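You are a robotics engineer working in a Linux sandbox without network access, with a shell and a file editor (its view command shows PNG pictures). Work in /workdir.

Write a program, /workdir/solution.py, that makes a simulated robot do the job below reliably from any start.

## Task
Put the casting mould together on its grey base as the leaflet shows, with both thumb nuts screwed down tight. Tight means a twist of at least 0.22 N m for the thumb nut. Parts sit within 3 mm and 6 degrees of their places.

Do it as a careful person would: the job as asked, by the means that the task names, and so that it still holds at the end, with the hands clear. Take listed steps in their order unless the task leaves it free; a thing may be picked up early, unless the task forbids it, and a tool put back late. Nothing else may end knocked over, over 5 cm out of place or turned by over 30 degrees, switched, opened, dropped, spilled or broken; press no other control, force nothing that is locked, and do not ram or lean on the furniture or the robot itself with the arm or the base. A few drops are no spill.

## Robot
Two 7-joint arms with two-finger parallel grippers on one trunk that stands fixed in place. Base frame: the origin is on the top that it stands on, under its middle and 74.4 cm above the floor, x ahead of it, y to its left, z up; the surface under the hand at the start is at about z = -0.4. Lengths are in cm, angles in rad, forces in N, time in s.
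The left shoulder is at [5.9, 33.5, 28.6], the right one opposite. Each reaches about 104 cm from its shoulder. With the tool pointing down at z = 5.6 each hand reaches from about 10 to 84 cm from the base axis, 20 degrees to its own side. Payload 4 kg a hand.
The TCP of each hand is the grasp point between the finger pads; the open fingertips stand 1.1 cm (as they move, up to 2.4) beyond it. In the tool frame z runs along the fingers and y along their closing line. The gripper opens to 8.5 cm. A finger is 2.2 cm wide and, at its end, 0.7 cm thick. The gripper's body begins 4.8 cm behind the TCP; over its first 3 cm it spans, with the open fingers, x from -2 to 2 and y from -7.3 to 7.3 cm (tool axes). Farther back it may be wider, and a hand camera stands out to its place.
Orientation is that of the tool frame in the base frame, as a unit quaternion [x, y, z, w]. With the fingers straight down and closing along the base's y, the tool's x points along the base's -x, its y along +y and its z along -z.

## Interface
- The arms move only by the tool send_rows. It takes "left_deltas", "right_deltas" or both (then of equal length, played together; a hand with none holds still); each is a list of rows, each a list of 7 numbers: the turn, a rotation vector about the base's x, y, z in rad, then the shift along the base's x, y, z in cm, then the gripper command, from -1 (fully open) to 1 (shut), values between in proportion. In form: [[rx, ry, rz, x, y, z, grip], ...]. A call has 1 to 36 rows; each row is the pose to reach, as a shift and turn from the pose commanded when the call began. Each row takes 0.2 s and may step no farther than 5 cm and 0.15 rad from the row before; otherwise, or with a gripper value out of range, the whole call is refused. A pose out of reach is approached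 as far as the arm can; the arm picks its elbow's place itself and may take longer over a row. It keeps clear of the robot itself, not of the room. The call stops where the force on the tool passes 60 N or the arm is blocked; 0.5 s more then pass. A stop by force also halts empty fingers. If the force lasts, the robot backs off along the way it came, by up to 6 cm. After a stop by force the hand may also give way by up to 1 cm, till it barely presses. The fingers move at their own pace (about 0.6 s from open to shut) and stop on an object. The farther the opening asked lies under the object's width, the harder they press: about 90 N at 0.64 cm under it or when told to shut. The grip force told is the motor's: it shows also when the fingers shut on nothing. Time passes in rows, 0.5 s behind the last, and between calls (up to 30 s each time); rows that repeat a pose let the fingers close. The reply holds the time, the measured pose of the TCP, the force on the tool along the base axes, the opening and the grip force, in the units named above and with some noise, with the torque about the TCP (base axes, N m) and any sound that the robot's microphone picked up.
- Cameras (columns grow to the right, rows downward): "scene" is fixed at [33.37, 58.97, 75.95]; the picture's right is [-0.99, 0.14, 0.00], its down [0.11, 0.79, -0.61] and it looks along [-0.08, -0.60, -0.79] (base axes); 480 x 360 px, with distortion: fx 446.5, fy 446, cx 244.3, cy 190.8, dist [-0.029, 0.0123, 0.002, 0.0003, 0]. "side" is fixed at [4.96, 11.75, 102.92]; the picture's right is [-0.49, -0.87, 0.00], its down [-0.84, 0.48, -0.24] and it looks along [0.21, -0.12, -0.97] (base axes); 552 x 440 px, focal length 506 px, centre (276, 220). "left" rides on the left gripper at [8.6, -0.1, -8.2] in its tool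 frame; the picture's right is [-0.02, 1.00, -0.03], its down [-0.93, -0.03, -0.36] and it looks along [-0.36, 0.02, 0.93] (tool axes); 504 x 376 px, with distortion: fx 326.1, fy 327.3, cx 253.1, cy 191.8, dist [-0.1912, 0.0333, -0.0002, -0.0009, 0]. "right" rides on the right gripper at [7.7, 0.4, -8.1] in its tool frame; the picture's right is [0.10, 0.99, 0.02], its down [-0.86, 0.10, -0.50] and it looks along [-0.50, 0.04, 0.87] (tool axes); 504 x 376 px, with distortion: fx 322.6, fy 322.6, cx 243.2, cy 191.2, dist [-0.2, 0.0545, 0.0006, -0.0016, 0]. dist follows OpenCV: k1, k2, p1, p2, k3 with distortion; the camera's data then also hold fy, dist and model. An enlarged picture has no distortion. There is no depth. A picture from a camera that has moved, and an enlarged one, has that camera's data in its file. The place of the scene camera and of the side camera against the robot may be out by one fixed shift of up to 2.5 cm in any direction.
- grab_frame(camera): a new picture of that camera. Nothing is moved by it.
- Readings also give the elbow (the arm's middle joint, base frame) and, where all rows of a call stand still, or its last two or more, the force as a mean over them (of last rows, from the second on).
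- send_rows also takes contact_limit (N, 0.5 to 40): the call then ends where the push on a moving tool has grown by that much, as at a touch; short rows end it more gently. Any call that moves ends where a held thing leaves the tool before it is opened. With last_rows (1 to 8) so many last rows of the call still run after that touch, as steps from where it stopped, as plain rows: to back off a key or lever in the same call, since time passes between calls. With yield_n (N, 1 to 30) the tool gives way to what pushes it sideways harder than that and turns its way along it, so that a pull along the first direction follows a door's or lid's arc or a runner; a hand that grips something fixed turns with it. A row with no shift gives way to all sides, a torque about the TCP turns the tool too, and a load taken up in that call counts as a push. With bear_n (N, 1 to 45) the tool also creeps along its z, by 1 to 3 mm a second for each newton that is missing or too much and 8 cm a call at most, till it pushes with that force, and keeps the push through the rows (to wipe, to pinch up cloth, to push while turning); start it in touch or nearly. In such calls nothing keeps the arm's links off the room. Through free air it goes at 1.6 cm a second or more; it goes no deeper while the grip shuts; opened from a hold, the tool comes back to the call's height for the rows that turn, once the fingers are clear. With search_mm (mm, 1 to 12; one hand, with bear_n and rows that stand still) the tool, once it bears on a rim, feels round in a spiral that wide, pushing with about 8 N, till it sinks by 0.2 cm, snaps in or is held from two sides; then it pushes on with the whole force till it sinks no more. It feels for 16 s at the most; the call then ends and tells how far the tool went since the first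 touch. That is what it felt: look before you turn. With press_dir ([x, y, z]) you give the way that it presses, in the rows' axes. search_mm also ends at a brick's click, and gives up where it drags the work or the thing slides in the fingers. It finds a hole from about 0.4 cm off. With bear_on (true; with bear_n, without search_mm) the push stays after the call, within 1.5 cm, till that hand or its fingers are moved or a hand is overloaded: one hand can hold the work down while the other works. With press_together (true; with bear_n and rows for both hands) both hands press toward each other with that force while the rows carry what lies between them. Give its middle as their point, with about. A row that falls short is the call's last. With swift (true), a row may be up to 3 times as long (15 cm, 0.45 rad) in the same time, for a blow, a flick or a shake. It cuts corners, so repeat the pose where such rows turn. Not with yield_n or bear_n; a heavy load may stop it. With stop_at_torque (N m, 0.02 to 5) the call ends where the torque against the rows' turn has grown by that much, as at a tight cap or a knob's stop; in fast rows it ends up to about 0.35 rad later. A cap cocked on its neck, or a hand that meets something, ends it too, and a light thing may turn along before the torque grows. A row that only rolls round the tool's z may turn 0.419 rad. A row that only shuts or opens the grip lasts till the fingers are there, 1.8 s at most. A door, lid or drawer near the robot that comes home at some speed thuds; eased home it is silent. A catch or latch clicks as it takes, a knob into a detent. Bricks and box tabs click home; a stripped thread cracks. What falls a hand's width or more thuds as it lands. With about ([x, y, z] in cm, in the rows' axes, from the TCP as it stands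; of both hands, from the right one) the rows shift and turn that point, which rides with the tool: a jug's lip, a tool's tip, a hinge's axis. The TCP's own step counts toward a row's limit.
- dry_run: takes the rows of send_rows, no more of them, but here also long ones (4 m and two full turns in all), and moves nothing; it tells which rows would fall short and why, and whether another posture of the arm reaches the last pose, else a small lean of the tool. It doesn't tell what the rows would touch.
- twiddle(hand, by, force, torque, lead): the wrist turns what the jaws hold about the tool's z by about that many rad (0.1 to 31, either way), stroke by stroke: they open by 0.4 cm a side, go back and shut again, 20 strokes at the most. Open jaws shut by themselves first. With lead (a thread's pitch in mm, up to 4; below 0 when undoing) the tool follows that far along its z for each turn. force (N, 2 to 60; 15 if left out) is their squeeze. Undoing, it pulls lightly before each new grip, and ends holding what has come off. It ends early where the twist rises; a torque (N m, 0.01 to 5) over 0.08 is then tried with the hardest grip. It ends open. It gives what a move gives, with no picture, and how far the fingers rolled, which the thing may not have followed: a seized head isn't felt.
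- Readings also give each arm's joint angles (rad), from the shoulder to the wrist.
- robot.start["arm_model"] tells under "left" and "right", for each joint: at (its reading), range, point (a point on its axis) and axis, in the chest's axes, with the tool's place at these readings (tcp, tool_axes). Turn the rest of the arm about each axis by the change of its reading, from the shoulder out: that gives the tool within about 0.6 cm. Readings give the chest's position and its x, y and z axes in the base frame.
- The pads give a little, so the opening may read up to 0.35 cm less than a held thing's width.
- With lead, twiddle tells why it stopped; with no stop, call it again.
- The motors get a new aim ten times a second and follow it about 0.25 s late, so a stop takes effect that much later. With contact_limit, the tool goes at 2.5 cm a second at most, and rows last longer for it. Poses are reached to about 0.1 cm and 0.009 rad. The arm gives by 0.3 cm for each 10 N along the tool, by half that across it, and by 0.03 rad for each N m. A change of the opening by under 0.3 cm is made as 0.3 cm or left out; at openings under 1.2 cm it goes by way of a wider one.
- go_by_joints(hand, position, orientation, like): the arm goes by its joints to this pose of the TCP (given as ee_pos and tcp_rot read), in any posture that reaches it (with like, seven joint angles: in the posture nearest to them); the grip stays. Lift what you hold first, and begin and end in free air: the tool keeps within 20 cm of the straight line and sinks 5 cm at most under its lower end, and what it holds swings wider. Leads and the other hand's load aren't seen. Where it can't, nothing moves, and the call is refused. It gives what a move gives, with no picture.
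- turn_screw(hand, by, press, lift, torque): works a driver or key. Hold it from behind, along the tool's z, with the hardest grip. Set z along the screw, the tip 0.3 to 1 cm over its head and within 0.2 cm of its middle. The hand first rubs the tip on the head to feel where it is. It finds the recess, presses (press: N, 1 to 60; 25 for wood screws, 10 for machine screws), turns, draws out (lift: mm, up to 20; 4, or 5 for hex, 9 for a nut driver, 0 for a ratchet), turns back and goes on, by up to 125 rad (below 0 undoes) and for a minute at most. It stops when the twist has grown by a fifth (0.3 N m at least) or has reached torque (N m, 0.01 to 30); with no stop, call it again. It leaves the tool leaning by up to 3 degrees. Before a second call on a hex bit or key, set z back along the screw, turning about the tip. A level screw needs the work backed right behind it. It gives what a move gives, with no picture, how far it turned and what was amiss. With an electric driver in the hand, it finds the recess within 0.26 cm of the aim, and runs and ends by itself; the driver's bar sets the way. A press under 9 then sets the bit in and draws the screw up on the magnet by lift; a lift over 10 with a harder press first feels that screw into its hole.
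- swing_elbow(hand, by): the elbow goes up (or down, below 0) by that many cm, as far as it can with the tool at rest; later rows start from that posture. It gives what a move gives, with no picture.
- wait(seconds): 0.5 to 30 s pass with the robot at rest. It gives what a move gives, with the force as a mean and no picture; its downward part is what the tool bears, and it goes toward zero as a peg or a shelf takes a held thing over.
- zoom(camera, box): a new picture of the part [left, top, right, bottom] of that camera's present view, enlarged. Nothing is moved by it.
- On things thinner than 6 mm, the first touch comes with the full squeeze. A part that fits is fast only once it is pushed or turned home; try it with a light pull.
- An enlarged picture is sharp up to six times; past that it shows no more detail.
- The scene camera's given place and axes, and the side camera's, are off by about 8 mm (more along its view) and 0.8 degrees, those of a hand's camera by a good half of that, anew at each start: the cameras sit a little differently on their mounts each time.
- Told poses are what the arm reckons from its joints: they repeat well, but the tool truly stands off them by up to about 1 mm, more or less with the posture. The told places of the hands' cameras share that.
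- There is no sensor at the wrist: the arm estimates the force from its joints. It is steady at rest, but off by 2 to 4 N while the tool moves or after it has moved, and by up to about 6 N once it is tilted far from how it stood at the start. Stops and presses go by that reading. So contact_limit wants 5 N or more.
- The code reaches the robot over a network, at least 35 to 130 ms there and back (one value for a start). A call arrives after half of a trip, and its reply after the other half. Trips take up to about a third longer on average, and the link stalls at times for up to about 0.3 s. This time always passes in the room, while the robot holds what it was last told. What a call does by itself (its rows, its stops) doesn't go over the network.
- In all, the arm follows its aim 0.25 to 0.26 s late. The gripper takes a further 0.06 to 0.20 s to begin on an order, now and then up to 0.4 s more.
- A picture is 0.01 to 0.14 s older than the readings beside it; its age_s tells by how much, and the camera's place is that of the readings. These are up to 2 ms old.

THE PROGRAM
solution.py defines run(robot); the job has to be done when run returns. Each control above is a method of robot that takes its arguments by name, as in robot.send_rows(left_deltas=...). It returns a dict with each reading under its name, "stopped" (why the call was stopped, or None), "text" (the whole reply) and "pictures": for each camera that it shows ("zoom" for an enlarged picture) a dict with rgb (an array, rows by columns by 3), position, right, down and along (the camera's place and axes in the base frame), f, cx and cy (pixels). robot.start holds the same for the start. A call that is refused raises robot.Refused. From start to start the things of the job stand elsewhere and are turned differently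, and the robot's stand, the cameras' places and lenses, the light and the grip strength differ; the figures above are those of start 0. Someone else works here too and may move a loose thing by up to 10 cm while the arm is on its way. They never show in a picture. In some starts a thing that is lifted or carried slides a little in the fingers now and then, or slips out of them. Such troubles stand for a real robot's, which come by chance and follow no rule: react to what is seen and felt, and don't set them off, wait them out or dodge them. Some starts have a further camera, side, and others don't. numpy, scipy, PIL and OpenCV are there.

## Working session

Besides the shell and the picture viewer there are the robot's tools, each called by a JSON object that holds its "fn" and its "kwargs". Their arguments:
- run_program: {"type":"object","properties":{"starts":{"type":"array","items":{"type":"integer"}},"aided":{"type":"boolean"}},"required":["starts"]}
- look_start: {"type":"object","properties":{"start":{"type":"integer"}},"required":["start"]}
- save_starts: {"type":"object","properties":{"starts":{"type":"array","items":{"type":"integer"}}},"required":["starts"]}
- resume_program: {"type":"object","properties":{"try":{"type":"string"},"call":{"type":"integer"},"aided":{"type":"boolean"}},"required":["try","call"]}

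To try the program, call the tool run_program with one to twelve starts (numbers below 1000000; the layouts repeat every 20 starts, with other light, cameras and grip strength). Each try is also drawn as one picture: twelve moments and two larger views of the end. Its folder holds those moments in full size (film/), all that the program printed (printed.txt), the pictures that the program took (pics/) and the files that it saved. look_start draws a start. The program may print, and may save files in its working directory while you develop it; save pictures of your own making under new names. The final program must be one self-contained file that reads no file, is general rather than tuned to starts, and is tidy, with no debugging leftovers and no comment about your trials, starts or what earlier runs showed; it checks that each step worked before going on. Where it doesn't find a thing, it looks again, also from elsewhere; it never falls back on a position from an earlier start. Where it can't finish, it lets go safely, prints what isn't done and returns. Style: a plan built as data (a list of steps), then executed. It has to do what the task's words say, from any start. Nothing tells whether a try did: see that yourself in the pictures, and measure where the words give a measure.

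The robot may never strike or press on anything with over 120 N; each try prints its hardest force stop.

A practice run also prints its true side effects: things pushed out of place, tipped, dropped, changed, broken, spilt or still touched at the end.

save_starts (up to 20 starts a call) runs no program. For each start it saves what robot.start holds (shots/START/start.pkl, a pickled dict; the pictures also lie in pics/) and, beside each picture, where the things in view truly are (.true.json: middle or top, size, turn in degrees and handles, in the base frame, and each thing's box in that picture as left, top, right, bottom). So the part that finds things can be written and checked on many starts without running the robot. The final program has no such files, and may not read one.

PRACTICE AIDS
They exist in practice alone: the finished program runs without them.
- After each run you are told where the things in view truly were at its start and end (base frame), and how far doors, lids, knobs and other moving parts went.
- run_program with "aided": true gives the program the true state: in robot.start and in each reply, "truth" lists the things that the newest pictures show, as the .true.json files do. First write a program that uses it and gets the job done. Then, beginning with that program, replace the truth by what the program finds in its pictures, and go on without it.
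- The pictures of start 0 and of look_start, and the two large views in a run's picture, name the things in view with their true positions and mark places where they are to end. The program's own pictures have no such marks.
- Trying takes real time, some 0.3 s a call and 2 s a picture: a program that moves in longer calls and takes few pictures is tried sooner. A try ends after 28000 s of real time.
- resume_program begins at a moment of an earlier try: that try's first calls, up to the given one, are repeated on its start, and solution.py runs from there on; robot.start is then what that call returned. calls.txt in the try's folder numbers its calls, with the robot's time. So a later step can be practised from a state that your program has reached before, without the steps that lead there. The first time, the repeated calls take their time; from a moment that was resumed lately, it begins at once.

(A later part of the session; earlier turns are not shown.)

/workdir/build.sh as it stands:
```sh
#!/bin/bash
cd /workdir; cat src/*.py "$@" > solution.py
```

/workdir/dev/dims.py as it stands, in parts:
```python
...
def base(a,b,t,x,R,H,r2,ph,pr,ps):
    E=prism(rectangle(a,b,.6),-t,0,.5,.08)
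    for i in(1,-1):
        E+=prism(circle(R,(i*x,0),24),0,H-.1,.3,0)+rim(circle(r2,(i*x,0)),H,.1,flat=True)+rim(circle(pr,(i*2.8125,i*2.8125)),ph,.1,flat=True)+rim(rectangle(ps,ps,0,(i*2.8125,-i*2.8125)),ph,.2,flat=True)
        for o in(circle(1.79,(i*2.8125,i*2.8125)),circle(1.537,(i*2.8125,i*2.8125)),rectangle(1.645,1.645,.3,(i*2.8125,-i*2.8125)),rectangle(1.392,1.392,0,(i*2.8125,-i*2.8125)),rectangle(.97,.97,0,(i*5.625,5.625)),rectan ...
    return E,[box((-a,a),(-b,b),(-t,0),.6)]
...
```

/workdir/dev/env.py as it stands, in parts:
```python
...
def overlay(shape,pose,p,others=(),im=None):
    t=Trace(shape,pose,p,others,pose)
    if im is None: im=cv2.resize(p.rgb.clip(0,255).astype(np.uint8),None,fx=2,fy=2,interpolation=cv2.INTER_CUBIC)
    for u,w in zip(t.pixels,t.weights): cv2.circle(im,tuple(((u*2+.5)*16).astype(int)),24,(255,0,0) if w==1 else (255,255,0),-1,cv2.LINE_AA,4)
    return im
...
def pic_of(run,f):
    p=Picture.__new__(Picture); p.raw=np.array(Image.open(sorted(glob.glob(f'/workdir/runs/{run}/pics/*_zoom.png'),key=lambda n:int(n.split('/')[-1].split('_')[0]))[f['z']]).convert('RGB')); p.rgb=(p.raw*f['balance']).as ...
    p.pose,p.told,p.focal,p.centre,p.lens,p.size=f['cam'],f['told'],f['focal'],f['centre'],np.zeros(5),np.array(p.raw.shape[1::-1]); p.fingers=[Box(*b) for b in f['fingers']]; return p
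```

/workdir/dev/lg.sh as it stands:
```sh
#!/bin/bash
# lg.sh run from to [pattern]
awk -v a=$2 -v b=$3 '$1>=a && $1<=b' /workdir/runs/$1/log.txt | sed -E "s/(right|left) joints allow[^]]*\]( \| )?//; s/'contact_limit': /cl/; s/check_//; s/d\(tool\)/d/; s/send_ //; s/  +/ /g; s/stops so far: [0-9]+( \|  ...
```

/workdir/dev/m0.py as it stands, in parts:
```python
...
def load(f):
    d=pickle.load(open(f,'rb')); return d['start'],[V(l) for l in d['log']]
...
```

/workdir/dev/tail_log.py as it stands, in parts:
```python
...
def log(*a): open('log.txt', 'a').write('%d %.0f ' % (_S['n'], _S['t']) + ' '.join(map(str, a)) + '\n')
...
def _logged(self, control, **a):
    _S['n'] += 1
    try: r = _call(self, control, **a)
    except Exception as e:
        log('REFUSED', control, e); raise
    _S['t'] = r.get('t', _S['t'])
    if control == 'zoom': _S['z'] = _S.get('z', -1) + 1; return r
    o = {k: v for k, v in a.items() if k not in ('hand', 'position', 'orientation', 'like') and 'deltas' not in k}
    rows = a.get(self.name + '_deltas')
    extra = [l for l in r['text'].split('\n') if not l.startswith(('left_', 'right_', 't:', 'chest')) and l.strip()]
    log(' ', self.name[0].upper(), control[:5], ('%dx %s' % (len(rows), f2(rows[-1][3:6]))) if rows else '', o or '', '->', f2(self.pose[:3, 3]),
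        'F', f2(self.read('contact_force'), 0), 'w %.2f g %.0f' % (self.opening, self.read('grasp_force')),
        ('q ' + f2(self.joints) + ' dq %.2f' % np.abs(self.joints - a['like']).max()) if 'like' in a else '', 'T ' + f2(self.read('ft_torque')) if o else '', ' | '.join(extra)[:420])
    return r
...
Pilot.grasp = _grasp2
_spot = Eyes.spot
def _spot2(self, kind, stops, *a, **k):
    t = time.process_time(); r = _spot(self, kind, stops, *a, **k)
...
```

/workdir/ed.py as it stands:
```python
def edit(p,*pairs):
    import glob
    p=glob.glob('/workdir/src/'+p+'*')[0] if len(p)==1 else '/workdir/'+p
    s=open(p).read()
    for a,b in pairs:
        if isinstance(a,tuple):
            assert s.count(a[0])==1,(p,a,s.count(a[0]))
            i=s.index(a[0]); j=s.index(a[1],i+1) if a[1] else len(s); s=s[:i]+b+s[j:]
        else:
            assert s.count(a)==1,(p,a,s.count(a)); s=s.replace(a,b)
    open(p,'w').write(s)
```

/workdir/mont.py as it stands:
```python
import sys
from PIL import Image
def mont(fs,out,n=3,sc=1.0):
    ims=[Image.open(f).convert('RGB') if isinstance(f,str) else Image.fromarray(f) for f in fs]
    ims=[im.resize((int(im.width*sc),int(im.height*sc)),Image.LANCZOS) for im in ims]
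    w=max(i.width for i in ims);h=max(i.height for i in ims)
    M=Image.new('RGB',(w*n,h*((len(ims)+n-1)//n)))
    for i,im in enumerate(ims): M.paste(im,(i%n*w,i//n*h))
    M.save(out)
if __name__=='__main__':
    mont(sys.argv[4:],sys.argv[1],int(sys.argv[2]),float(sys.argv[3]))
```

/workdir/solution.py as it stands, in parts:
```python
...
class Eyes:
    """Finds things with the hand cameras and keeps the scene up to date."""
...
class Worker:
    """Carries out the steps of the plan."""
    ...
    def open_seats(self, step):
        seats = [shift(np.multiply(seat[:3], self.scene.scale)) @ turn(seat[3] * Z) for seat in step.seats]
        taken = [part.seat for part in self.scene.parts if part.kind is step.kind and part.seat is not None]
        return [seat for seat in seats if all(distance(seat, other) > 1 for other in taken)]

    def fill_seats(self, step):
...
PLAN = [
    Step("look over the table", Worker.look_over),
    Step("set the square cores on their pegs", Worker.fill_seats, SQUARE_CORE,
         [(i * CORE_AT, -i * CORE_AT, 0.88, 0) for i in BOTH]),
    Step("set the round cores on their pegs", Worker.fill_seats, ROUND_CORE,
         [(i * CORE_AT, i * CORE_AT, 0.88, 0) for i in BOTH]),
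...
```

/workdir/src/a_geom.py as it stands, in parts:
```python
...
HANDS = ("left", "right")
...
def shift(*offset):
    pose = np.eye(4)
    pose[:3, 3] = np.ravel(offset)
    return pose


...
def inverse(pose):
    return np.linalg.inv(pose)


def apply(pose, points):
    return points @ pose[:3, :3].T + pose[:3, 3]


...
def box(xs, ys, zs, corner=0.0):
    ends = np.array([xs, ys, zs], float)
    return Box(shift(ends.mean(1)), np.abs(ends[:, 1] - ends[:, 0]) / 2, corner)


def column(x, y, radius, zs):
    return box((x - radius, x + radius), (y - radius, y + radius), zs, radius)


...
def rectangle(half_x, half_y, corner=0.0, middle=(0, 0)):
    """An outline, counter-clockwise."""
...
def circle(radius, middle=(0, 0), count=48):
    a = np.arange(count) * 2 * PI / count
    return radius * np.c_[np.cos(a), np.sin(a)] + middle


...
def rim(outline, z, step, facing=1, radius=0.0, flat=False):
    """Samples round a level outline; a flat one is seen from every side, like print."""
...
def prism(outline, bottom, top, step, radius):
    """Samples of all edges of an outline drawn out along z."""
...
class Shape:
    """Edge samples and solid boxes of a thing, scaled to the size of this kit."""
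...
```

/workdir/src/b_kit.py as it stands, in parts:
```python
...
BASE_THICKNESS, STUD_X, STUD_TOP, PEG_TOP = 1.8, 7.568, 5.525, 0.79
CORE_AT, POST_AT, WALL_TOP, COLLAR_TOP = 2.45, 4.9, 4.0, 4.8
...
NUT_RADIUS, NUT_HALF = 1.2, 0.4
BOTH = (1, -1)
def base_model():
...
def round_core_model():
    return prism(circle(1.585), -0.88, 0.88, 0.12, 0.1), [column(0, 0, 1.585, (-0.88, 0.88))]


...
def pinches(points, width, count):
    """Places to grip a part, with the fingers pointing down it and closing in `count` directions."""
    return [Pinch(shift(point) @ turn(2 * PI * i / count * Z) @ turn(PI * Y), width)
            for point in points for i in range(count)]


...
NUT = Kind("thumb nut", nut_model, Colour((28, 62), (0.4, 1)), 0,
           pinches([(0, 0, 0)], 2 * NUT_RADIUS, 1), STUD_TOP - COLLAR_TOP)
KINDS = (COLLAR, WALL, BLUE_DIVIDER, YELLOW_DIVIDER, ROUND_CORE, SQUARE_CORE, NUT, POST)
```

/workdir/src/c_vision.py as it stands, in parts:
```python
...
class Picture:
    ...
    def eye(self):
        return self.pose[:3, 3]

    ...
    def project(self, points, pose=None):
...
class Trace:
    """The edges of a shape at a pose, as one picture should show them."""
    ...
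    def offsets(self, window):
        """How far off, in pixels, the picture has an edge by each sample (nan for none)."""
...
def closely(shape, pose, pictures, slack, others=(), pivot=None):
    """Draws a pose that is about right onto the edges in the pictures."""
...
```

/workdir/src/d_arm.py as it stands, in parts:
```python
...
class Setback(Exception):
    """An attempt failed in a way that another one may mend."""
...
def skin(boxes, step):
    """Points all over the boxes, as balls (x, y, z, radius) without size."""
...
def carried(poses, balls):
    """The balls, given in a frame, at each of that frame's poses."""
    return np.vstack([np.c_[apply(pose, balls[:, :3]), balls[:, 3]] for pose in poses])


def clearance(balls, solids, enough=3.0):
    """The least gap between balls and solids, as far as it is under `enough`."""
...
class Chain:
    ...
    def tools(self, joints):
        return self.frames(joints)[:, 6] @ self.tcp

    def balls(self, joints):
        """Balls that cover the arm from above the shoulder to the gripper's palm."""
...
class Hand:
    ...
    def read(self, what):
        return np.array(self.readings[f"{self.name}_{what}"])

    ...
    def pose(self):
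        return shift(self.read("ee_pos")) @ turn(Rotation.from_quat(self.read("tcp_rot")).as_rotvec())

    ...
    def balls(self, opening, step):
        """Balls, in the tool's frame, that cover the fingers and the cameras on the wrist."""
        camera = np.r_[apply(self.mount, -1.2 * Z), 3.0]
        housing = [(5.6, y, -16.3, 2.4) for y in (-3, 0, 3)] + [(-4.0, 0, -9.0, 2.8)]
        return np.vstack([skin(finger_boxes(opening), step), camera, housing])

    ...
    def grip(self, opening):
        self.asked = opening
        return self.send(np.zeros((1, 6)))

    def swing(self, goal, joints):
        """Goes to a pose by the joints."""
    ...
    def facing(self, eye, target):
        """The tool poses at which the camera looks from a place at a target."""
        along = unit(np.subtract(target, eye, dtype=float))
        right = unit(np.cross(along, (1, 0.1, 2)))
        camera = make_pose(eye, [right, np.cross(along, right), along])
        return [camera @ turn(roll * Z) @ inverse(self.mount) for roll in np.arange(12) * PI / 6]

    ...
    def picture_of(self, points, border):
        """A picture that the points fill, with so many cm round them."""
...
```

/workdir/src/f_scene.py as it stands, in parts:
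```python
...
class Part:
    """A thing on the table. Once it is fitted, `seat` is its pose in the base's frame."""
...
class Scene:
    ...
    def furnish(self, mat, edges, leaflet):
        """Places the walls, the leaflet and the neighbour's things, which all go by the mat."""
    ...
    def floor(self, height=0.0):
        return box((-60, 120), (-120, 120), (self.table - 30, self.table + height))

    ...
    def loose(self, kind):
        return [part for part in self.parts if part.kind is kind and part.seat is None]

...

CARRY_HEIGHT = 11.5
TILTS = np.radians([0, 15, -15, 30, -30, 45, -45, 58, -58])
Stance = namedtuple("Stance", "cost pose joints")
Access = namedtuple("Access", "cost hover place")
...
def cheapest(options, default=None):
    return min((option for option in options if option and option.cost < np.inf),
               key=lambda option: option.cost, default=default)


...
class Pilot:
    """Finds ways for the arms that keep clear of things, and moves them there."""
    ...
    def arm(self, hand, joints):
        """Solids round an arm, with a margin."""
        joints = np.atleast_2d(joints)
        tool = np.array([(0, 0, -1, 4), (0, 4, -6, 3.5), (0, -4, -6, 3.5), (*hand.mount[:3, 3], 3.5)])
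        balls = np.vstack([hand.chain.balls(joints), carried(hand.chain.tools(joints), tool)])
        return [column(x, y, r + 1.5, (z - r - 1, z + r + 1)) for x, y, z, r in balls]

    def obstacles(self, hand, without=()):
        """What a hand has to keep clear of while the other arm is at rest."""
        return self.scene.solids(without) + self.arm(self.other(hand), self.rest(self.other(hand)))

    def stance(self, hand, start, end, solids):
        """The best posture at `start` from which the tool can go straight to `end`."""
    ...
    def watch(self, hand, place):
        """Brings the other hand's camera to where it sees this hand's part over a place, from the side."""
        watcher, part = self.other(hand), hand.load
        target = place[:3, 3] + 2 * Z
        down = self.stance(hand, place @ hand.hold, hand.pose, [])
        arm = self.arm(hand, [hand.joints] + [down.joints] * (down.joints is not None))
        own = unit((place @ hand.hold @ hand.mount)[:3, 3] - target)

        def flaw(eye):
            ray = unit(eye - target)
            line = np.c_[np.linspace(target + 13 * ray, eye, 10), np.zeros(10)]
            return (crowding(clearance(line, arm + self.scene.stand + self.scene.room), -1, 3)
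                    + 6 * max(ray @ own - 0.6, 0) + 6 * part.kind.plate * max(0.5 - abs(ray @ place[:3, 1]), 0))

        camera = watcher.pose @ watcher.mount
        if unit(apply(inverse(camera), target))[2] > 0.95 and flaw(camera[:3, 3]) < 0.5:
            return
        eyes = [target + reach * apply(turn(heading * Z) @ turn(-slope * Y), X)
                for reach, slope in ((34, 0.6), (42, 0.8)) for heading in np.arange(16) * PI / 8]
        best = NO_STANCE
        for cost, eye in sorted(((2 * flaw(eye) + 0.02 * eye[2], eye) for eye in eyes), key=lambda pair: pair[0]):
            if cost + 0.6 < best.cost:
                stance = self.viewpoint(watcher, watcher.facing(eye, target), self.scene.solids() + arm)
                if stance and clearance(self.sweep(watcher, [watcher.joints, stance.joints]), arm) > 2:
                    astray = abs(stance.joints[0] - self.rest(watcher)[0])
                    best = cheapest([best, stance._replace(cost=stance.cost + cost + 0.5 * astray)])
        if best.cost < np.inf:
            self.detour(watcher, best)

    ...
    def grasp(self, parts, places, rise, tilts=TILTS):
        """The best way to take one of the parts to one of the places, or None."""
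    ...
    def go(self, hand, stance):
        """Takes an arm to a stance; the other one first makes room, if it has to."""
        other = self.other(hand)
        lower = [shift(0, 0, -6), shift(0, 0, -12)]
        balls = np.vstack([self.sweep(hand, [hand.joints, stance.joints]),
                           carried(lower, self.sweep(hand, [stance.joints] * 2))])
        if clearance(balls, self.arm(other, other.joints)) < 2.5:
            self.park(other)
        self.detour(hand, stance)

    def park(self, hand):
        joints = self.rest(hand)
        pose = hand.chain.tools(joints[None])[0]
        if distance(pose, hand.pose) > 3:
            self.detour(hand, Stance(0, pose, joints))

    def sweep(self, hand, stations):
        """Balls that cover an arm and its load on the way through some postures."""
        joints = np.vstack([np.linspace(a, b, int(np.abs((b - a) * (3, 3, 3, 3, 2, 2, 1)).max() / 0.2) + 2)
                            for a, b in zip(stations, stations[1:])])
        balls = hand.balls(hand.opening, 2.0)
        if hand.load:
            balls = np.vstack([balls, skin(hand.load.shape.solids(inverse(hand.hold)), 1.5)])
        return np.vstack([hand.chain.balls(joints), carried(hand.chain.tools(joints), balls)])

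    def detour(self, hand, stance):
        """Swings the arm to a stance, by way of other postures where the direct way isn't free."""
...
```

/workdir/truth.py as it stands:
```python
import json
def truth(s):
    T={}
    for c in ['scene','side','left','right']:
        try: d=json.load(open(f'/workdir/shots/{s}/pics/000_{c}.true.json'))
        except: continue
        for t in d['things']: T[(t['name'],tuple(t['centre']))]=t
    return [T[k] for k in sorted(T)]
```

```bash
cd /workdir && for s in 0 2 3; do echo == $s; awk '/GRASP/{printf "\n%s %s %s t%s:",$4,$5,substr($6,1,1),$12} /SINK/{printf " [%s%s]",$4,($5=="stop"?"s":"")} /fit check_held/{printf " h%s",$6} /fit check_seated/{printf " S%s %s",$6,$8}' runs/012_start$s/log.txt | cut -c1-220; echo; done
```

```text
== 0

square core r t-0: [2,-2,5] h0.93/0.72 h0.88/0.72 [-0,1,32s] S0.87/1.00 -2,-3,-0
square core r t-15: [-1,2,-0] h0.94/0.71 h0.92/0.71 [3,-2,31] S0.97/0.84 -4,3,0
round core r t-0: [-3,-1,-2] h0.68/0.83 h0.72/0.83 [4,2,26] S0.83/0.85 -0,-4,-6
round core r t-0: [7,-2,-3] h0.85/0.95 h0.75/0.95 [-2,1,25] S0.82/0.77 -1,3,-6
corner post l t-0: [4,5,-2] h0.95/0.73 h0.95/0.73 [-2,-0,34s] S0.95/0.78 -2,4,-1
corner post r t-0: [-3,-1,-0] h0.86/0.75 h0.90/0.79 [4,3,32] S0.95/0.81 0,-5,5
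corner post r t-15: [4,-2,-1] h0.92/0.82 h0.89/0.80 [-3,-3,29s] S0.94/0.78 -4,3,4
corner post r t-30: [1,2,-4] h0.84/0.84 h0.88/0.88 [-2,2,127s] h0.88/0.84 [3,3,30] S0.92/0.77 2,-1,-0
mould wall r t-0: [0,-3,2] h0.97/0.87 h0.97/0.86 [-0,7,24] S0.96/0.92 -7,8,-3
mould wall r t-0: [-7,5,-4] h0.94/0.90 h0.96/0.90 [-4,-4,25] S0.96/0.92 -1,5,-3
mould wall r t-0: [-1,-6,-5] h0.93/0.90 h0.96/0.91 [3,5,34s] S0.92/0.88 -8,-2,0
mould wall r t-0: [-1,-4,-2] h0.96/0.91 h0.98/0.91 [2,3,33] S0.98/0.93 -1,-4,-1
blue divider l t-0: [-1,6,-2] h0.95/0.76 h0.97/0.65 [1,-6,35s] S0.89/0.71 1,12,-1
yellow divider l t-0: [-1,2,6] h0.92/0.92 h0.93/0.92 [-2,-4,34s] S0.98/0.94 -14,10,-0
pouring collar l t-0: [6,-4,63s]
pouring collar l t-0:
pouring collar l t-0: [1,-3,-0] h0.96/0.88 h0.97/0.87 [7,-5,38s] S0.98/0.85 -3,5,2
thumb nut r t-0:
thumb nut r t-0:
thumb nut r t-0:

== 2

square core l t-0:
square core r t-0: [-2,-4,-0] h0.90/0.71 h0.87/0.71 [1,-1,30s] S0.88/1.00 1,2,2
square core l t-0: [-2,3,-2] h0.76/0.72 h0.73/0.72 [4,-3,32] S0.85/1.00 4,3,2
round core l t-0: [4,-1,-5] h0.70/0.84 h0.72/0.84 [3,-2,25] S0.87/0.77 -0,1,-6
round core r t-0: [-6,-1,-1] h0.87/0.91 h0.74/0.82 [2,2,31] S0.82/0.84 2,-2,-5
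corner post l t-0: [-4,5,-5] h0.88/0.75 h0.78/0.75 [0,-0,32s] S0.87/0.81 -2,2,-2
corner post r t-0: [2,2,-5] h0.83/0.74 h0.92/0.74 [5,-2,39s] S0.93/0.78 -2,-4,5
corner post r t-0: [4,0,-0] h0.82/0.77 h0.86/0.77 [-4,3,31] S0.94/0.78 -2,-4,3
corner post r t-15: [-0,1,-1] h0.91/0.75 h0.89/0.75 [-0,1,33] S0.88/0.78 1,2,6
mould wall r t-0: [-8,-0,-6] h0.92/0.83 h0.90/0.81 [6,7,29] S0.92/0.65 -11,5,-1
mould wall r t-0: [1,-1,-6] h0.90/0.90 h0.94/0.91 [-2,0,27s] S0.98/0.93 1,6,-2
mould wall r t-0: [-5,-3,-3] h0.88/0.88 h0.88/0.86 [1,5,40] S0.88/0.63 -7,-7,-1
mould wall r t-0: [0,4,-2] h0.93/0.88 h0.95/0.88 [3,5,31s] S0.93/0.93 -6,-1,-1
blue divider l t-0: [1,0,0] h0.92/0.68 h0.93/0.66 [2,3,32s] S0.88/0.78 -1,-7,-1
yellow divider l t-0: [-3,7,-2] h0.92/0.90 h0.94/0.86 [7,-5,25] S0.84/0.53 -12,5,0
pouring collar l t-0: [-2,-2,-3] h0.95/0.90 h0.98/0.89 [-5,-2,35s] S0.96/0.88 -4,3,4
thumb nut r t-0:
thumb nut n t:
thumb nut l t-30:
thumb nut n t:
thumb nut l t-30:

== 3

square core r t-0: [-4,-7,-3] h0.78/0.75 h0.96/0.75 [2,1,31] S0.98/1.00 -1,-2,1
square core r t-0: [-3,1,-2] h0.87/0.74 h0.96/0.74 [5,-2,29] S0.92/1.00 -5,-1,-0
round core r t-0: [2,-2,-4] h0.79/0.98 h0.74/0.98 [1,-3,107s] h0.68/0.97 [-5,4,27] S0.87/1.00 -5,3,-6
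round core l t-0: [-0,3,-0] h0.82/0.97 h0.85/0.97 [1,1,30s] S0.88/0.81 4,0,-7
corner post l t-0: [4,-4,1] h0.80/0.86 h0.89/0.86 [0,-2,35s] S0.91/0.78 -2,-5,5
corner post r t-0: [-1,-1,4] h0.94/0.75 h0.91/0.75 [-0,6,34] S0.94/0.78 -3,3,-0
corner post r t-0: [3,-0,-4] h0.87/0.75 h0.90/0.75 [6,5,40] S0.86/0.78 -6,-1,14
corner post l t-15: [5,-1,1] h0.95/0.87 h0.94/0.87 [4,-0,31s] S0.94/0.78 2,2,0
mould wall r t15: [-1,-2,-3] h0.97/0.82 h0.95/0.81 [3,0,24] S0.99/0.94 -5,8,-3
mould wall r t15: [6,-7,-1] h0.95/0.90 h0.92/0.90 [0,4,26] S0.96/0.94 -9,7,-4
mould wall l t-0: [-0,-2,1] h0.94/0.79 h0.89/0.79 [2,-4,31] S0.92/0.69 -4,1,-2
mould wall l t-30: [2,3,1] h0.88/0.85 h0.86/0.86 [-2,1,36s] S0.97/0.69 -3,2,-3
blue divider l t-15: [-3,3,1] h0.92/0.83 h0.94/0.83 [1,-1,28s] S0.91/0.72 -1,2,-2
yellow divider l t-0: [-4,-2,5] h0.92/0.92 h0.96/0.93 [-7,-3,30] S0.94/0.87 1,-4,-2
pouring collar r t-0: [-2,2,1] h0.97/0.82 h0.96/0.82 [0,2,27s] S0.99/0.82 -11,1,6
thumb nut l t-0:
thumb nut l t-0:
thumb nut l t-0:
```

```bash
cd /workdir && cat > dev/tail_res0.py <<'EOF'

def restore(robot, s, run):
    class R: start = pickle.load(open(f'/workdir/shots/{s}/start.pkl', 'rb'))
    w = Worker(R); sc = w.scene
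    for h in w.hands:
        h.robot = robot; h.readings.update({k: v for k, v in robot.start.items() if k.startswith(HANDS)}); h.aim = h.pose
    F = pickle.load(open(f'/workdir/runs/{run}/fits.pkl', 'rb'))
    for f in F:
        for p in f['pics']:
            h = min(w.hands, key=lambda h: np.abs(p['tool'] @ h.told_mount - p['told']).max()); h.correction = inverse(p['told']) @ p['cam'] if f['name'] == 'M' or f['fn'] == 'check_loose' and 0 else h.correction; h.balance = p['balance']
    sc.scale = F[-1]['scale']; B = [f for f in F if f['name'] == 'M'][-2]['pose']
    sc.base = Part(None, Shape(*base_model(), sc.scale), B); sc.table = B[2, 3] - BASE_THICKNESS * sc.scale
    sc.shapes = {kind: Shape(*kind.model(), sc.scale) for kind in KINDS}
    L = pickle.load(open(f'/workdir/runs/{run}/layout.pkl', 'rb')); sc.furnish(*L['mat'])
    for st in PLAN[1:-1]:
        for seat in w.open_seats(st): sc.parts.append(Part(st.kind, sc.shapes[st.kind], B @ seat, seat))
    for c in L['nuts']: sc.parts.append(Part(NUT, sc.shapes[NUT], shift(*c, sc.table + sc.shapes[NUT].half[2])))
    return w
EOF
cat > dev/tail_x.py <<'EOF'

def _run(robot):
    w=restore(robot,0,'012_start0'); L,R=w.hands; sc=w.scene; nut=sc.loose(NUT)[0]; D=[]
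    def look(h,eye,t,b):
        st=None
        poses=h.facing(eye,t); solids=w.pilot.obstacles(h)+[sc.floor(3)]
        st=cheapest(w.pilot.stance(h,p,p,solids) for p in poses if clearance(carried([p],h.balls(8.5,2)),solids)>1)
        if not st: log('no stance',eye); return
        w.pilot.go(h,st); p=h.picture_of(np.array([t]),b); D.append(dict(z=p.z,cam=p.pose,told=p.told,focal=p.focal,centre=p.centre,fingers=[],balance=h.balance))
    t=nut.pose[:3,3]
    look(R,t+(-20,-3,11),t,2); look(R,t+(-26,-4,9),t,2); look(R,t+(-12,-2,18),t,2); look(R,t+(-1,0,22),t,2)
    t=apply(sc.base.pose,np.array([STUD_X,0,5.2])*sc.scale)
    look(R,t+(-3,-22,5),t,1.5); look(R,t+(-3,-17,14),t,1.5)
    pickle.dump(D,open('D.pkl','wb'))
EOF
./build.sh dev/tail_log.py dev/tail_res0.py dev/tail_x.py
```

```text
(no output)
```

{"fn": "resume_program", "kwargs": {"try": "012_start0", "call": 470}}

```text
start 0: the program ran to its end; ended at 760 s after 3 calls; force stops 0; side effects: none; picture: runs/013_start0/film.png
truly, at the start (base frame, cm): mould base middle [29.0, 7.9, 3.9], turned -84.0 degrees; round core middle [43.8, -4.0, 0.7], turned 135.0 degrees; corner post middle [24.9, -46.3, 2.5], turned 35.0 degrees; square core middle [31.2, -39.7, 0.7], turned -107.0 degrees; corner post middle [44.0, -13.3, 2.5], turned 122.0 degrees; square core middle [35.8, -6.3, 0.7], turned 2.0 degrees; corner post middle [19.6, -43.9, 2.5], turned 98.0 degrees; round core middle [45.4, 10.4, 0.7], turned 158.0 degrees; corner post middle [14.2, -0.3, 2.5], turned 147.0 degrees; mould wall middle [23.6, 32.0, 2.7], turned 75.0 degrees; mould wall middle [26.8, 31.1, 2.7], turned 75.0 degrees; mould wall middle [30.0, 30.3, 2.7], turned 75.0 degrees; mould wall middle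 [33.2, 29.4, 2.7], turned 75.0 degrees; blue divider middle [39.7, 27.6, 2.7], turned 75.0 degrees; yellow divider middle [36.4, 28.5, 2.7], turned 75.0 degrees; pouring collar middle [22.2, -21.3, 0.1], turned -76.0 degrees
truly, at the end (base frame, cm): mould base middle [29.0, 7.9, 3.9], turned -84.0 degrees; round core middle [32.1, 5.4, 2.7], turned 142.0 degrees; corner post middle [35.2, 2.8, 3.4], turned 6.0 degrees; square core middle [31.5, 11.0, 2.7], turned -84.0 degrees; corner post middle [34.1, 14.1, 3.4], turned -174.0 degrees; square core middle [26.5, 4.8, 2.7], turned 6.0 degrees; corner post middle [22.8, 12.9, 3.4], turned -84.0 degrees; round core middle [25.9, 10.4, 2.7], turned 164.0 degrees; corner post middle [24.0, 1.7, 3.4], turned -174.0 degrees; mould wall middle [34.7, 8.5, 4.0], turned 96.0 degrees; mould wall middle [23.5, 7.3, 4.0], turned 96.0 degrees; mould wall middle [29.7, 2.3, 4.0], turned 6.0 degrees; mould wall middle [28.4, 13.6, 4.0], turned 6.0 degrees; blue divider middle [29.1, 7.9, 4.0], turned 96.0 degrees; yellow divider middle [29.1, 7.8, 4.0], turned 6.0 degrees; pouring collar middle [29.0, 7.9, 6.8], turned -84.0 degrees
EXC  detour
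    raise Setback(f"the {hand.name} arm found no free way")
<run_path>.Setback: the right arm found no free way
```

```bash
cd /workdir && cat > /tmp/e.py <<'EOF'
from ed import edit
edit('f', (("    def sweep(self, hand, stations):", None), '''    def sweep(self, hand, start, end):
        """Balls that cover an arm and its load on the way from one posture to another."""
        joints = np.linspace(start, end, int(np.ceil(np.abs((end - start) * LEVERS).max() / 0.2)) + 1)
        balls = hand.balls(hand.opening, 2.0)
        if hand.load:
            balls = np.vstack([balls, skin(hand.load.shape.solids(inverse(hand.hold)), 1.5)])
        return np.vstack([hand.chain.balls(joints), carried(hand.chain.tools(joints), balls)])

    def route(self, hand, end):
        """The postures by way of which an arm gets to another; free ways are grown from both ends."""
        other, start = self.other(hand), hand.joints
        solids = self.scene.solids([hand.load]) + self.arm(other, other.joints) + [self.scene.floor(7)]
        margin = min(clearance(self.sweep(hand, joints, joints), solids, 2.4) for joints in (start, end)) - 0.4

        def free(one, two):
            return clearance(self.sweep(hand, one, two), solids, margin) >= margin

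        if free(start, end):
            return []
        sides = [[start]], [[end]]
        for attempt in range(1200):
            margin = min(margin, 2.4 - attempt / 600)
            one, two = (side[self.random.integers(len(side))][-1] for side in sides)
            swerve = self.random.normal(0, 1, 7) * self.random.uniform(0.05, 0.3 + attempt / 2000)
            via = np.clip(one + self.random.uniform() * (two - one) + swerve, *(hand.chain.limits * 0.95).T)
            if via[3] < 0.4 or not free(via, via):
                continue
            links = []
            for side in sides:
                nearest = sorted(side[1:], key=lambda way: np.linalg.norm((way[-1] - via) * LEVERS))
                way = next((way for way in side[:1] + nearest[:2] if free(way[-1], via)), None)
                if way:
                    side.append(way + [via])
                    links.append(way[1:])
            if len(links) == 2:
                return links[0] + [via] + links[1][::-1]
        raise Setback(f"the {hand.name} arm found no free way")

    def travel(self, hand, stance):
        for joints in self.route(hand, stance.joints):
            hand.swing(hand.chain.tools(joints[None])[0], joints)
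        hand.swing(stance.pose, stance.joints)
'''), ("CARRY_HEIGHT = 11.5\n", "CARRY_HEIGHT = 11.5\nLEVERS = np.array([3, 3, 3, 3, 2, 2, 1])  # how much each joint moves the tool\n"),
 ("self.sweep(watcher, [watcher.joints, stance.joints])", "self.sweep(watcher, watcher.joints, stance.joints)"),
 ("self.detour(watcher, best)", "self.travel(watcher, best)"),
 ("self.sweep(hand, [hand.joints, stance.joints])", "self.sweep(hand, hand.joints, stance.joints)"),
 ("self.sweep(hand, [stance.joints] * 2)", "self.sweep(hand, stance.joints, stance.joints)"),
 ("        self.detour(hand, stance)\n", "        self.travel(hand, stance)\n"),
 ("self.detour(hand, Stance(0, pose, joints))", "self.travel(hand, Stance(0, pose, joints))"))
edit('dev/tail_log.py', ("_spot = Eyes.spot\n", '''_route = Pilot.route
def _route2(self, *a):
    t = time.process_time(); r = _route(self, *a)
    if r: log('ROUTE', len(r), 'cpu %.1f' % (time.process_time() - t))
    return r
Pilot.route = _route2
_spot = Eyes.spot
'''))
EOF
PYTHONPATH=. python3 /tmp/e.py; dev/lg.sh 013_start0 0 10 . 200 | head -5; sed -i 's/solids=w.pilot.obstacles(h)+\[sc.floor(3)\]/solids=w.pilot.obstacles(h)+[sc.floor(2)]/' dev/tail_x.py; ./build.sh dev/tail_log.py dev/tail_res0.py dev/tail_x.py
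```

```text
1 749 L go_by -> 22.31,58.11,41.92 F 1,1,-2 w 8.52 g 0 q -0.91,-0.11,0.08,1.60,0.01,1.55,0.73 dq 0.09 
2 760 R go_by -> 0.43,18.38,8.53 F 1,1,-4 w 8.52 g 0 q 1.69,1.07,-0.59,1.20,0.92,1.59,1.14 dq 0.01 
3 760 SETBACK the right arm found no free way
3 760 Traceback (most recent call last):
3 760 END cpu 2
```

{"fn": "resume_program", "kwargs": {"try": "012_start0", "call": 470}}

```text
start 0: the program ran to its end; ended at 816 s after 21 calls; force stops 0; side effects: none; picture: runs/014_start0/film.png
truly, at the start (base frame, cm): mould base middle [29.0, 7.9, 3.9], turned -84.0 degrees; round core middle [43.8, -4.0, 0.7], turned 135.0 degrees; corner post middle [24.9, -46.3, 2.5], turned 35.0 degrees; square core middle [31.2, -39.7, 0.7], turned -107.0 degrees; corner post middle [44.0, -13.3, 2.5], turned 122.0 degrees; square core middle [35.8, -6.3, 0.7], turned 2.0 degrees; corner post middle [19.6, -43.9, 2.5], turned 98.0 degrees; round core middle [45.4, 10.4, 0.7], turned 158.0 degrees; corner post middle [14.2, -0.3, 2.5], turned 147.0 degrees; mould wall middle [23.6, 32.0, 2.7], turned 75.0 degrees; mould wall middle [26.8, 31.1, 2.7], turned 75.0 degrees; mould wall middle [30.0, 30.3, 2.7], turned 75.0 degrees; mould wall middle [33.2, 29.4, 2.7], turned 75.0 degrees; blue divider middle [39.7, 27.6, 2.7], turned 75.0 degrees; yellow divider middle [36.4, 28.5, 2.7], turned 75.0 degrees; pouring collar middle [22.2, -21.3, 0.1], turned -76.0 degrees
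truly, at the end (base frame, cm): mould base middle [29.0, 7.9, 3.9], turned -84.0 degrees; round core middle [32.1, 5.4, 2.7], turned 142.0 degrees; corner post middle [35.2, 2.8, 3.4], turned 6.0 degrees; square core middle [31.5, 11.0, 2.7], turned -84.0 degrees; corner post middle [34.1, 14.1, 3.4], turned -174.0 degrees; square core middle [26.5, 4.8, 2.7], turned 6.0 degrees; corner post middle [22.8, 12.9, 3.4], turned -84.0 degrees; round core middle [25.9, 10.4, 2.7], turned 164.0 degrees; corner post middle [24.0, 1.7, 3.4], turned -174.0 degrees; mould wall middle [34.7, 8.5, 4.0], turned 96.0 degrees; mould wall middle [23.5, 7.3, 4.0], turned 96.0 degrees; mould wall middle [29.7, 2.3, 4.0], turned 6.0 degrees; mould wall middle [28.4, 13.6, 4.0], turned 6.0 degrees; blue divider middle [29.1, 7.9, 4.0], turned 96.0 degrees; yellow divider middle [29.1, 7.8, 4.0], turned 6.0 degrees; pouring collar middle [29.0, 7.9, 6.8], turned -84.0 degrees
```

```bash
cd /workdir && dev/lg.sh 014_start0 0 30 "ROUTE|no st" 200; python3 mont.py v/a.png 3 1 runs/014_start0/pics/*zoom.png
```

```text
3 760 ROUTE 2 cpu 3.2
7 775 ROUTE 2 cpu 0.4
11 786 ROUTE 1 cpu 0.0
14 791 ROUTE 2 cpu 0.1
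18 800 ROUTE 1 cpu 0.0
```

View /workdir/v/a.png

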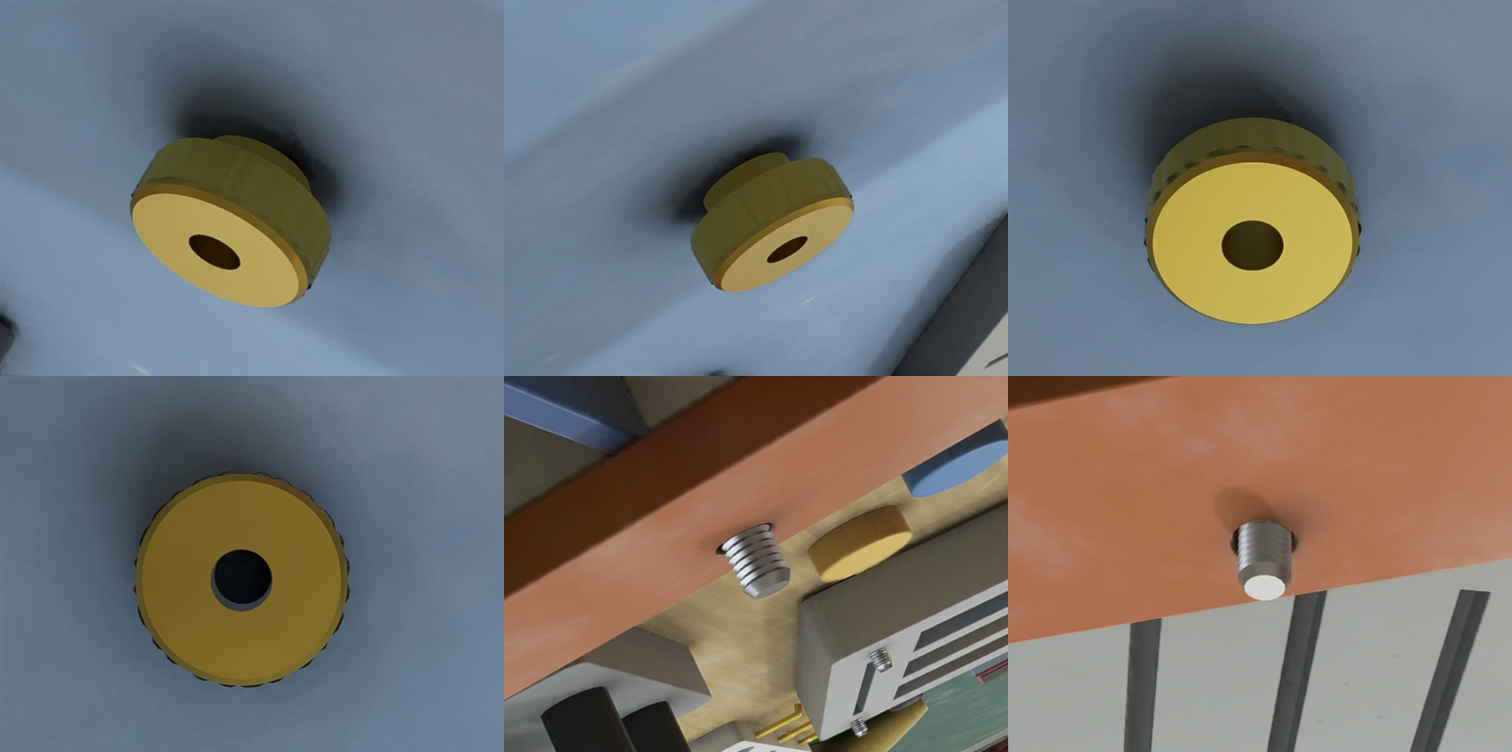

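```bash
cd /workdir && cat > dev/pfit.py <<'EOF'
exec(open('/workdir/dev/env.py').read())
from scipy.optimize import minimize
def score(shape,pose,pics,others=(),w=0.05):
    s=n=0
    for p in pics:
        t=Trace(shape,pose,p,others,pose)
        if len(t.weights)<3: continue
        win=max(1.5,w*t.zoom); o=np.nan_to_num(t.offsets(win)/win,nan=9); s+=(t.weights*np.exp(-(o/.5)**2)).sum(); n+=t.weights.sum()
    return s/n
EOF
cat > /tmp/t.py <<'EOF'
exec(open('/workdir/dev/pfit.py').read())
D=pickle.load(open('/workdir/runs/014_start0/D.pkl','rb')); P=[pic_of('014_start0',d) for d in D]; k=1.1533
def model(R,top,neck,boss,hole,ch):
    e=prism(circle(R),neck,top-ch,0.1,0.0)+rim(circle(R-ch),top,.1)+rim(circle(hole),top,.06,flat=True)+prism(circle(boss),0,neck+.1,.1,0)
    return Shape(e,[column(0,0,R,(neck,top-ch)),column(0,0,R-ch,(neck,top)),column(0,0,boss,(0,neck+.2))],k)
# triangulate the hole's centre
uv=[(214,252),(787-504,249),(1252-1008,245),(241,580-376)]
f=lambda x:np.concatenate([p.project(x)-u for p,u in zip(P,uv)])
r=least_squares(f,[39,-21,1]); print(r.x,r.fun,(r.x[2]+.34)/k)
x0=np.array([1.17,(r.x[2]+.34)/k,.55,.7,.35,.08]); pose=shift(*r.x[:2],-.34)
for p,d in zip(P,r.fun.reshape(-1,2)): p.centre=p.centre-d
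for w in (.15,.06,.03):
    x0=minimize(lambda x:-score(model(*x),pose,P[:4],w=w),x0,method='Nelder-Mead',options=dict(maxfev=250,initial_simplex=x0+np.r_[np.zeros((1,6)),np.eye(6)*w*.5])).x; print(x0,score(model(*x0),pose,P[:4]))
mont([overlay(model(*x0),pose,p)[100:700,200:800] for p in P[:4]],'/workdir/v/a.png',4,.65)
EOF
python3 /tmp/t.py
```

```text
[ 9.684 18.938  1.227] [-0.992 -1.396 -3.447  1.056  1.773  2.281  2.254 -1.498] 1.3590312165172453
[1.22  1.363 0.549 0.695 0.349 0.088] 0.7802972194584968
[1.215 1.363 0.55  0.678 0.351 0.086] 0.80892499364385
[1.208 1.36  0.547 0.698 0.35  0.081] 0.808116991272597
```

View /workdir/v/a.png

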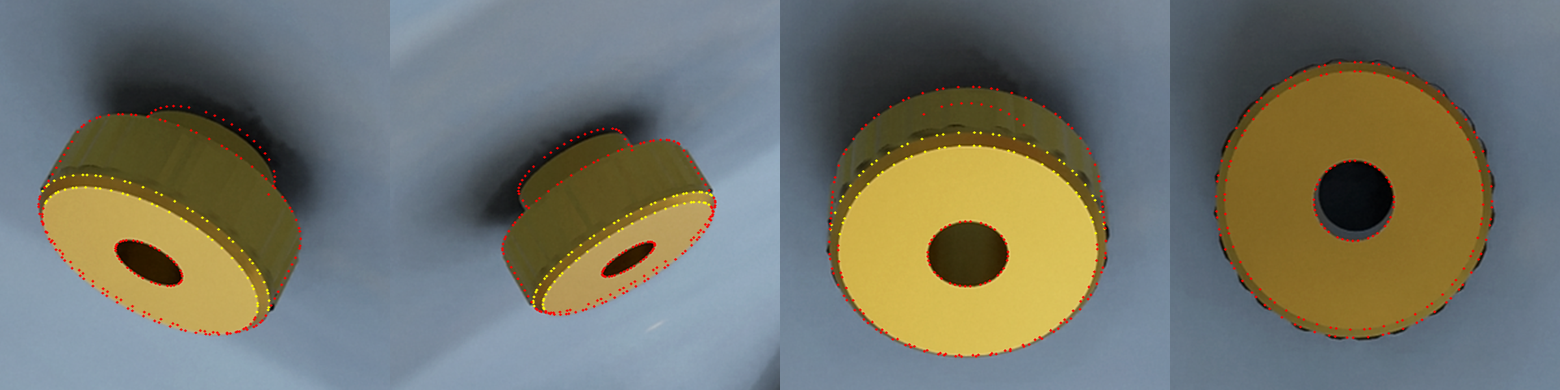

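```bash
cd /workdir && cat > /tmp/e.py <<'EOF'
from ed import edit
edit('a', (("        enter = np.maximum(np.minimum(near, far).max(1), 0)", "\n\ndef box("), '''        enter = np.maximum(np.minimum(near, far).max(1), 0)
        leave = np.minimum(np.maximum(near, far).min(1), 1)
        if not self.corner:
            return enter < leave
        start, ray = start[:, :2], ray[:, :2]
        deepest = start + np.clip(-(start * ray).sum(1) / (ray * ray).sum(1), enter, leave)[:, None] * ray
        out = np.maximum(np.abs(deepest) - self.half[:2] + self.corner, 0)
        return (enter < leave) & (np.hypot(*out.T) < self.corner + grow)
'''), ("-0.01 - 0.3 * b.corner * (X + Y))", "-0.015)"))
edit('b', ("NUT_RADIUS, NUT_HALF = 1.2, 0.4", "NUT_RADIUS, NUT_HALF = 1.21, 0.65"),
 (("def nut_model():", "\n\n@dataclass(frozen=True)\nclass Colour"), '''def nut_model():
    head, boss = (-0.16, NUT_HALF), (-NUT_HALF, 0)
    edges = prism(circle(NUT_RADIUS), *head, 0.1, 0.08) + prism(circle(0.7), *boss, 0.1, 0.0)
    edges += [row for i in BOTH for row in rim(circle(0.35), i * NUT_HALF, 0.06, flat=True)]
    return edges, [column(0, 0, NUT_RADIUS, head), column(0, 0, 0.7, boss)]
'''))
EOF
PYTHONPATH=. python3 /tmp/e.py; cat > /tmp/t.py <<'EOF'
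exec(open('/workdir/dev/pfit.py').read())
ims=[]
for run in ('012_start0','012_start3'):
    F=[f for f in pickle.load(open(f'/workdir/runs/{run}/fits.pkl','rb')) if f['name']=='round core' and f['fn']=='check_held']
    f=F[0]
    for d in f['pics']:
        p=pic_of(run,d); im=overlay(Shape(*round_core_model(),f['scale']),f['pose'],p); c=(p.project(f['pose'][:3,3])*2).astype(int); im=np.pad(im,((150,150),(150,150),(0,0))); ims.append(im[c[1]:c[1]+300,c[0]:c[0]+300])
mont(ims,'/workdir/v/a.png',4,1.3)
EOF
python3 /tmp/t.py
```

```text
(no output)
```

View /workdir/v/a.png

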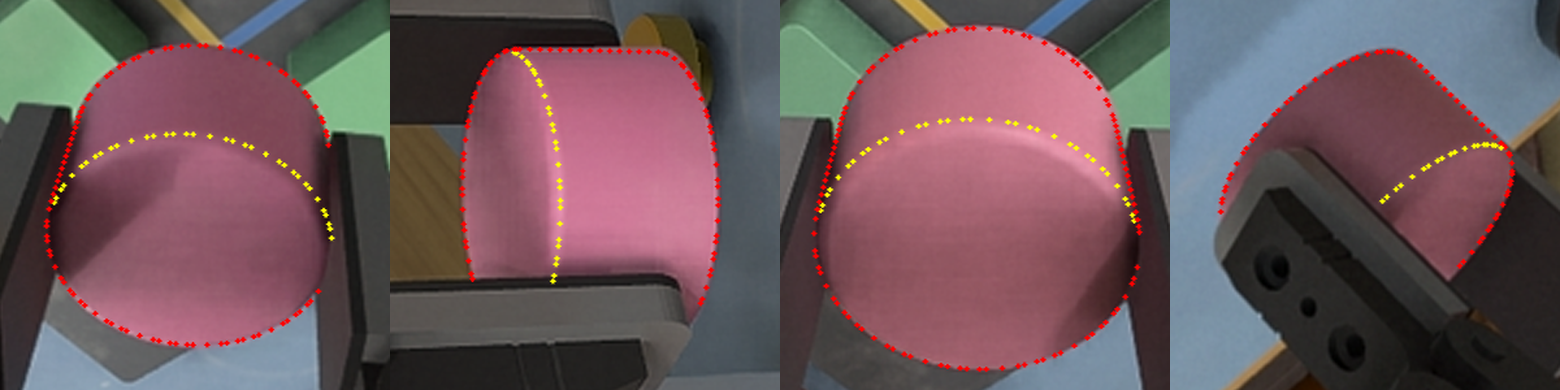

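```bash
cd /workdir && cat > /tmp/t.py <<'EOF'
exec(open('/workdir/dev/pfit.py').read())
name=sys.argv[1]+' core'
S=[]
for run in ('012_start0','012_start3','012_start2'):
    F=[f for f in pickle.load(open(f'/workdir/runs/{run}/fits.pkl','rb')) if f['name']==name and f['fn']=='check_held']
    S+=[(f,[pic_of(run,d) for d in f['pics']]) for f in (F[0],F[-1])]
def model(R,h,rt,rb,c,k):
    o=circle(R) if name[0]=='r' else rectangle(R,R,c)
    e=[r for r in prism(o,-h,h,.14,rb) if r[2]<h-rt*.7]+rim(o,h,.14,1,rt)
    return Shape(e,[box((-R,R),(-R,R),(-h,h),R if name[0]=='r' else c)],k)
def sc(x):
    r=[]
    for f,P in S:
        m=model(*x,f['scale']); r.append(score(m,closely(m,f['pose'],P,(.3,.3,.3,.05,.05,.01)).pose,P,w=.04))
    return np.mean(r)
x=np.array([1.585 if name[0]=='r' else 1.455,.88,.1,.1,.32]); print(sc(x)); x[2]=.25 if name[0]=='r' else .12
r=minimize(lambda x:-sc(x),x,method='Nelder-Mead',options=dict(maxfev=120,initial_simplex=x+np.r_[np.zeros((1,5)),np.diag([.015,.02,.06,-.04,.04])])); print(name,r.x,r.fun)
EOF
python3 /tmp/t.py round & python3 /tmp/t.py square; wait
```

```text
0.7486588767967927
square core [1.451 0.896 0.084 0.08  0.33 ] -0.8753997298101273
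0.6107895076619384
round core [1.6   0.92  0.314 0.009 0.283] -0.7978727479036888
```

```bash
cd /workdir && cat > /tmp/e.py <<'EOF'
from ed import edit
edit('b', (("def round_core_model():", "def post_model"), '''def round_core_model():
    edges = [row for row in prism(circle(1.6), -CORE_HALF, CORE_HALF, 0.12, 0.02) if row[2] < 0.65]
    return (edges + rim(circle(1.6), CORE_HALF, 0.12, 1, 0.3),
            [column(0, 0, 1.6, (-CORE_HALF, CORE_HALF))])


def square_core_model():
    return (prism(rectangle(1.45, 1.45, 0.32), -CORE_HALF, CORE_HALF, 0.14, 0.08),
            [box((-1.45, 1.45), (-1.45, 1.45), (-CORE_HALF, CORE_HALF), 0.32)])


'''), ("NUT_RADIUS, NUT_HALF = 1.21, 0.65", "CORE_HALF, NUT_RADIUS, NUT_HALF = 0.9, 1.21, 0.65"), ("3.17, 1)", "3.2, 1)"), ("2.91, 1)", "2.9, 1)"),
 ("pinches([(0, 0, 0)], 2 * NUT_RADIUS, 1)", "pinches([(0, 0, 0.45)], 2 * NUT_RADIUS, 1)"))
edit('g', ("-i * CORE_AT, 0.88, 0)", "-i * CORE_AT, CORE_HALF, 0)"), (" i * CORE_AT, 0.88, 0)", " i * CORE_AT, CORE_HALF, 0)"), ("hand.grip(max(grasp.width - 0.5, 0))", "hand.grip(0)"))
EOF
PYTHONPATH=. python3 /tmp/e.py; cat > dev/tail_x.py <<'EOF'

def _run(robot):
    w=restore(robot,0,'012_start0'); L,R=w.hands; sc=w.scene
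    w.fill_seats(PLAN[-1])
EOF
sed -i "s/' | '.join(extra)\[:420\]/' | '.join(extra)[:700]/" dev/tail_log.py
./build.sh dev/tail_log.py dev/tail_res0.py dev/tail_x.py
```

```text
(no output)
```

{"fn": "resume_program", "kwargs": {"try": "012_start0", "call": 470}}

```text
start 0: the program ran to its end; ended at 1144 s after 72 calls; force stops 0; side effects: none; picture: runs/015_start0/film.png
truly, at the start (base frame, cm): mould base middle [29.0, 7.9, 3.9], turned -84.0 degrees; round core middle [43.8, -4.0, 0.7], turned 135.0 degrees; corner post middle [24.9, -46.3, 2.5], turned 35.0 degrees; square core middle [31.2, -39.7, 0.7], turned -107.0 degrees; corner post middle [44.0, -13.3, 2.5], turned 122.0 degrees; square core middle [35.8, -6.3, 0.7], turned 2.0 degrees; corner post middle [19.6, -43.9, 2.5], turned 98.0 degrees; round core middle [45.4, 10.4, 0.7], turned 158.0 degrees; corner post middle [14.2, -0.3, 2.5], turned 147.0 degrees; mould wall middle [23.6, 32.0, 2.7], turned 75.0 degrees; mould wall middle [26.8, 31.1, 2.7], turned 75.0 degrees; mould wall middle [30.0, 30.3, 2.7], turned 75.0 degrees; mould wall middle [33.2, 29.4, 2.7], turned 75.0 degrees; blue divider middle [39.7, 27.6, 2.7], turned 75.0 degrees; yellow divider middle [36.4, 28.5, 2.7], turned 75.0 degrees; pouring collar middle [22.2, -21.3, 0.1], turned -76.0 degrees
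truly, at the end (base frame, cm): mould base middle [29.0, 7.8, 3.9], turned -84.0 degrees; round core middle [32.1, 5.3, 2.7], turned 140.0 degrees; corner post middle [35.2, 2.7, 3.4], turned 6.0 degrees; square core middle [31.5, 10.9, 2.7], turned -85.0 degrees; corner post middle [34.1, 14.0, 3.4], turned -174.0 degrees; square core middle [26.4, 4.7, 2.7], turned 5.0 degrees; corner post middle [22.8, 12.9, 3.4], turned -84.0 degrees; round core middle [25.9, 10.3, 2.7], turned 165.0 degrees; corner post middle [23.9, 1.7, 3.4], turned -174.0 degrees; mould wall middle [34.7, 8.4, 4.0], turned 96.0 degrees; mould wall middle [23.4, 7.2, 4.0], turned 95.0 degrees; mould wall middle [29.6, 2.2, 4.0], turned 5.0 degrees; mould wall middle [28.5, 13.5, 4.0], turned 6.0 degrees; blue divider middle [29.1, 7.8, 4.0], turned 96.0 degrees; yellow divider middle [29.1, 7.8, 4.0], turned 6.0 degrees; pouring collar middle [29.0, 7.8, 7.2], turned -84.0 degrees
EXC  Setback(f"the {part.kind.name} does not sit in its place")
<run_path>.Setback: the thumb nut does not sit in its place
```

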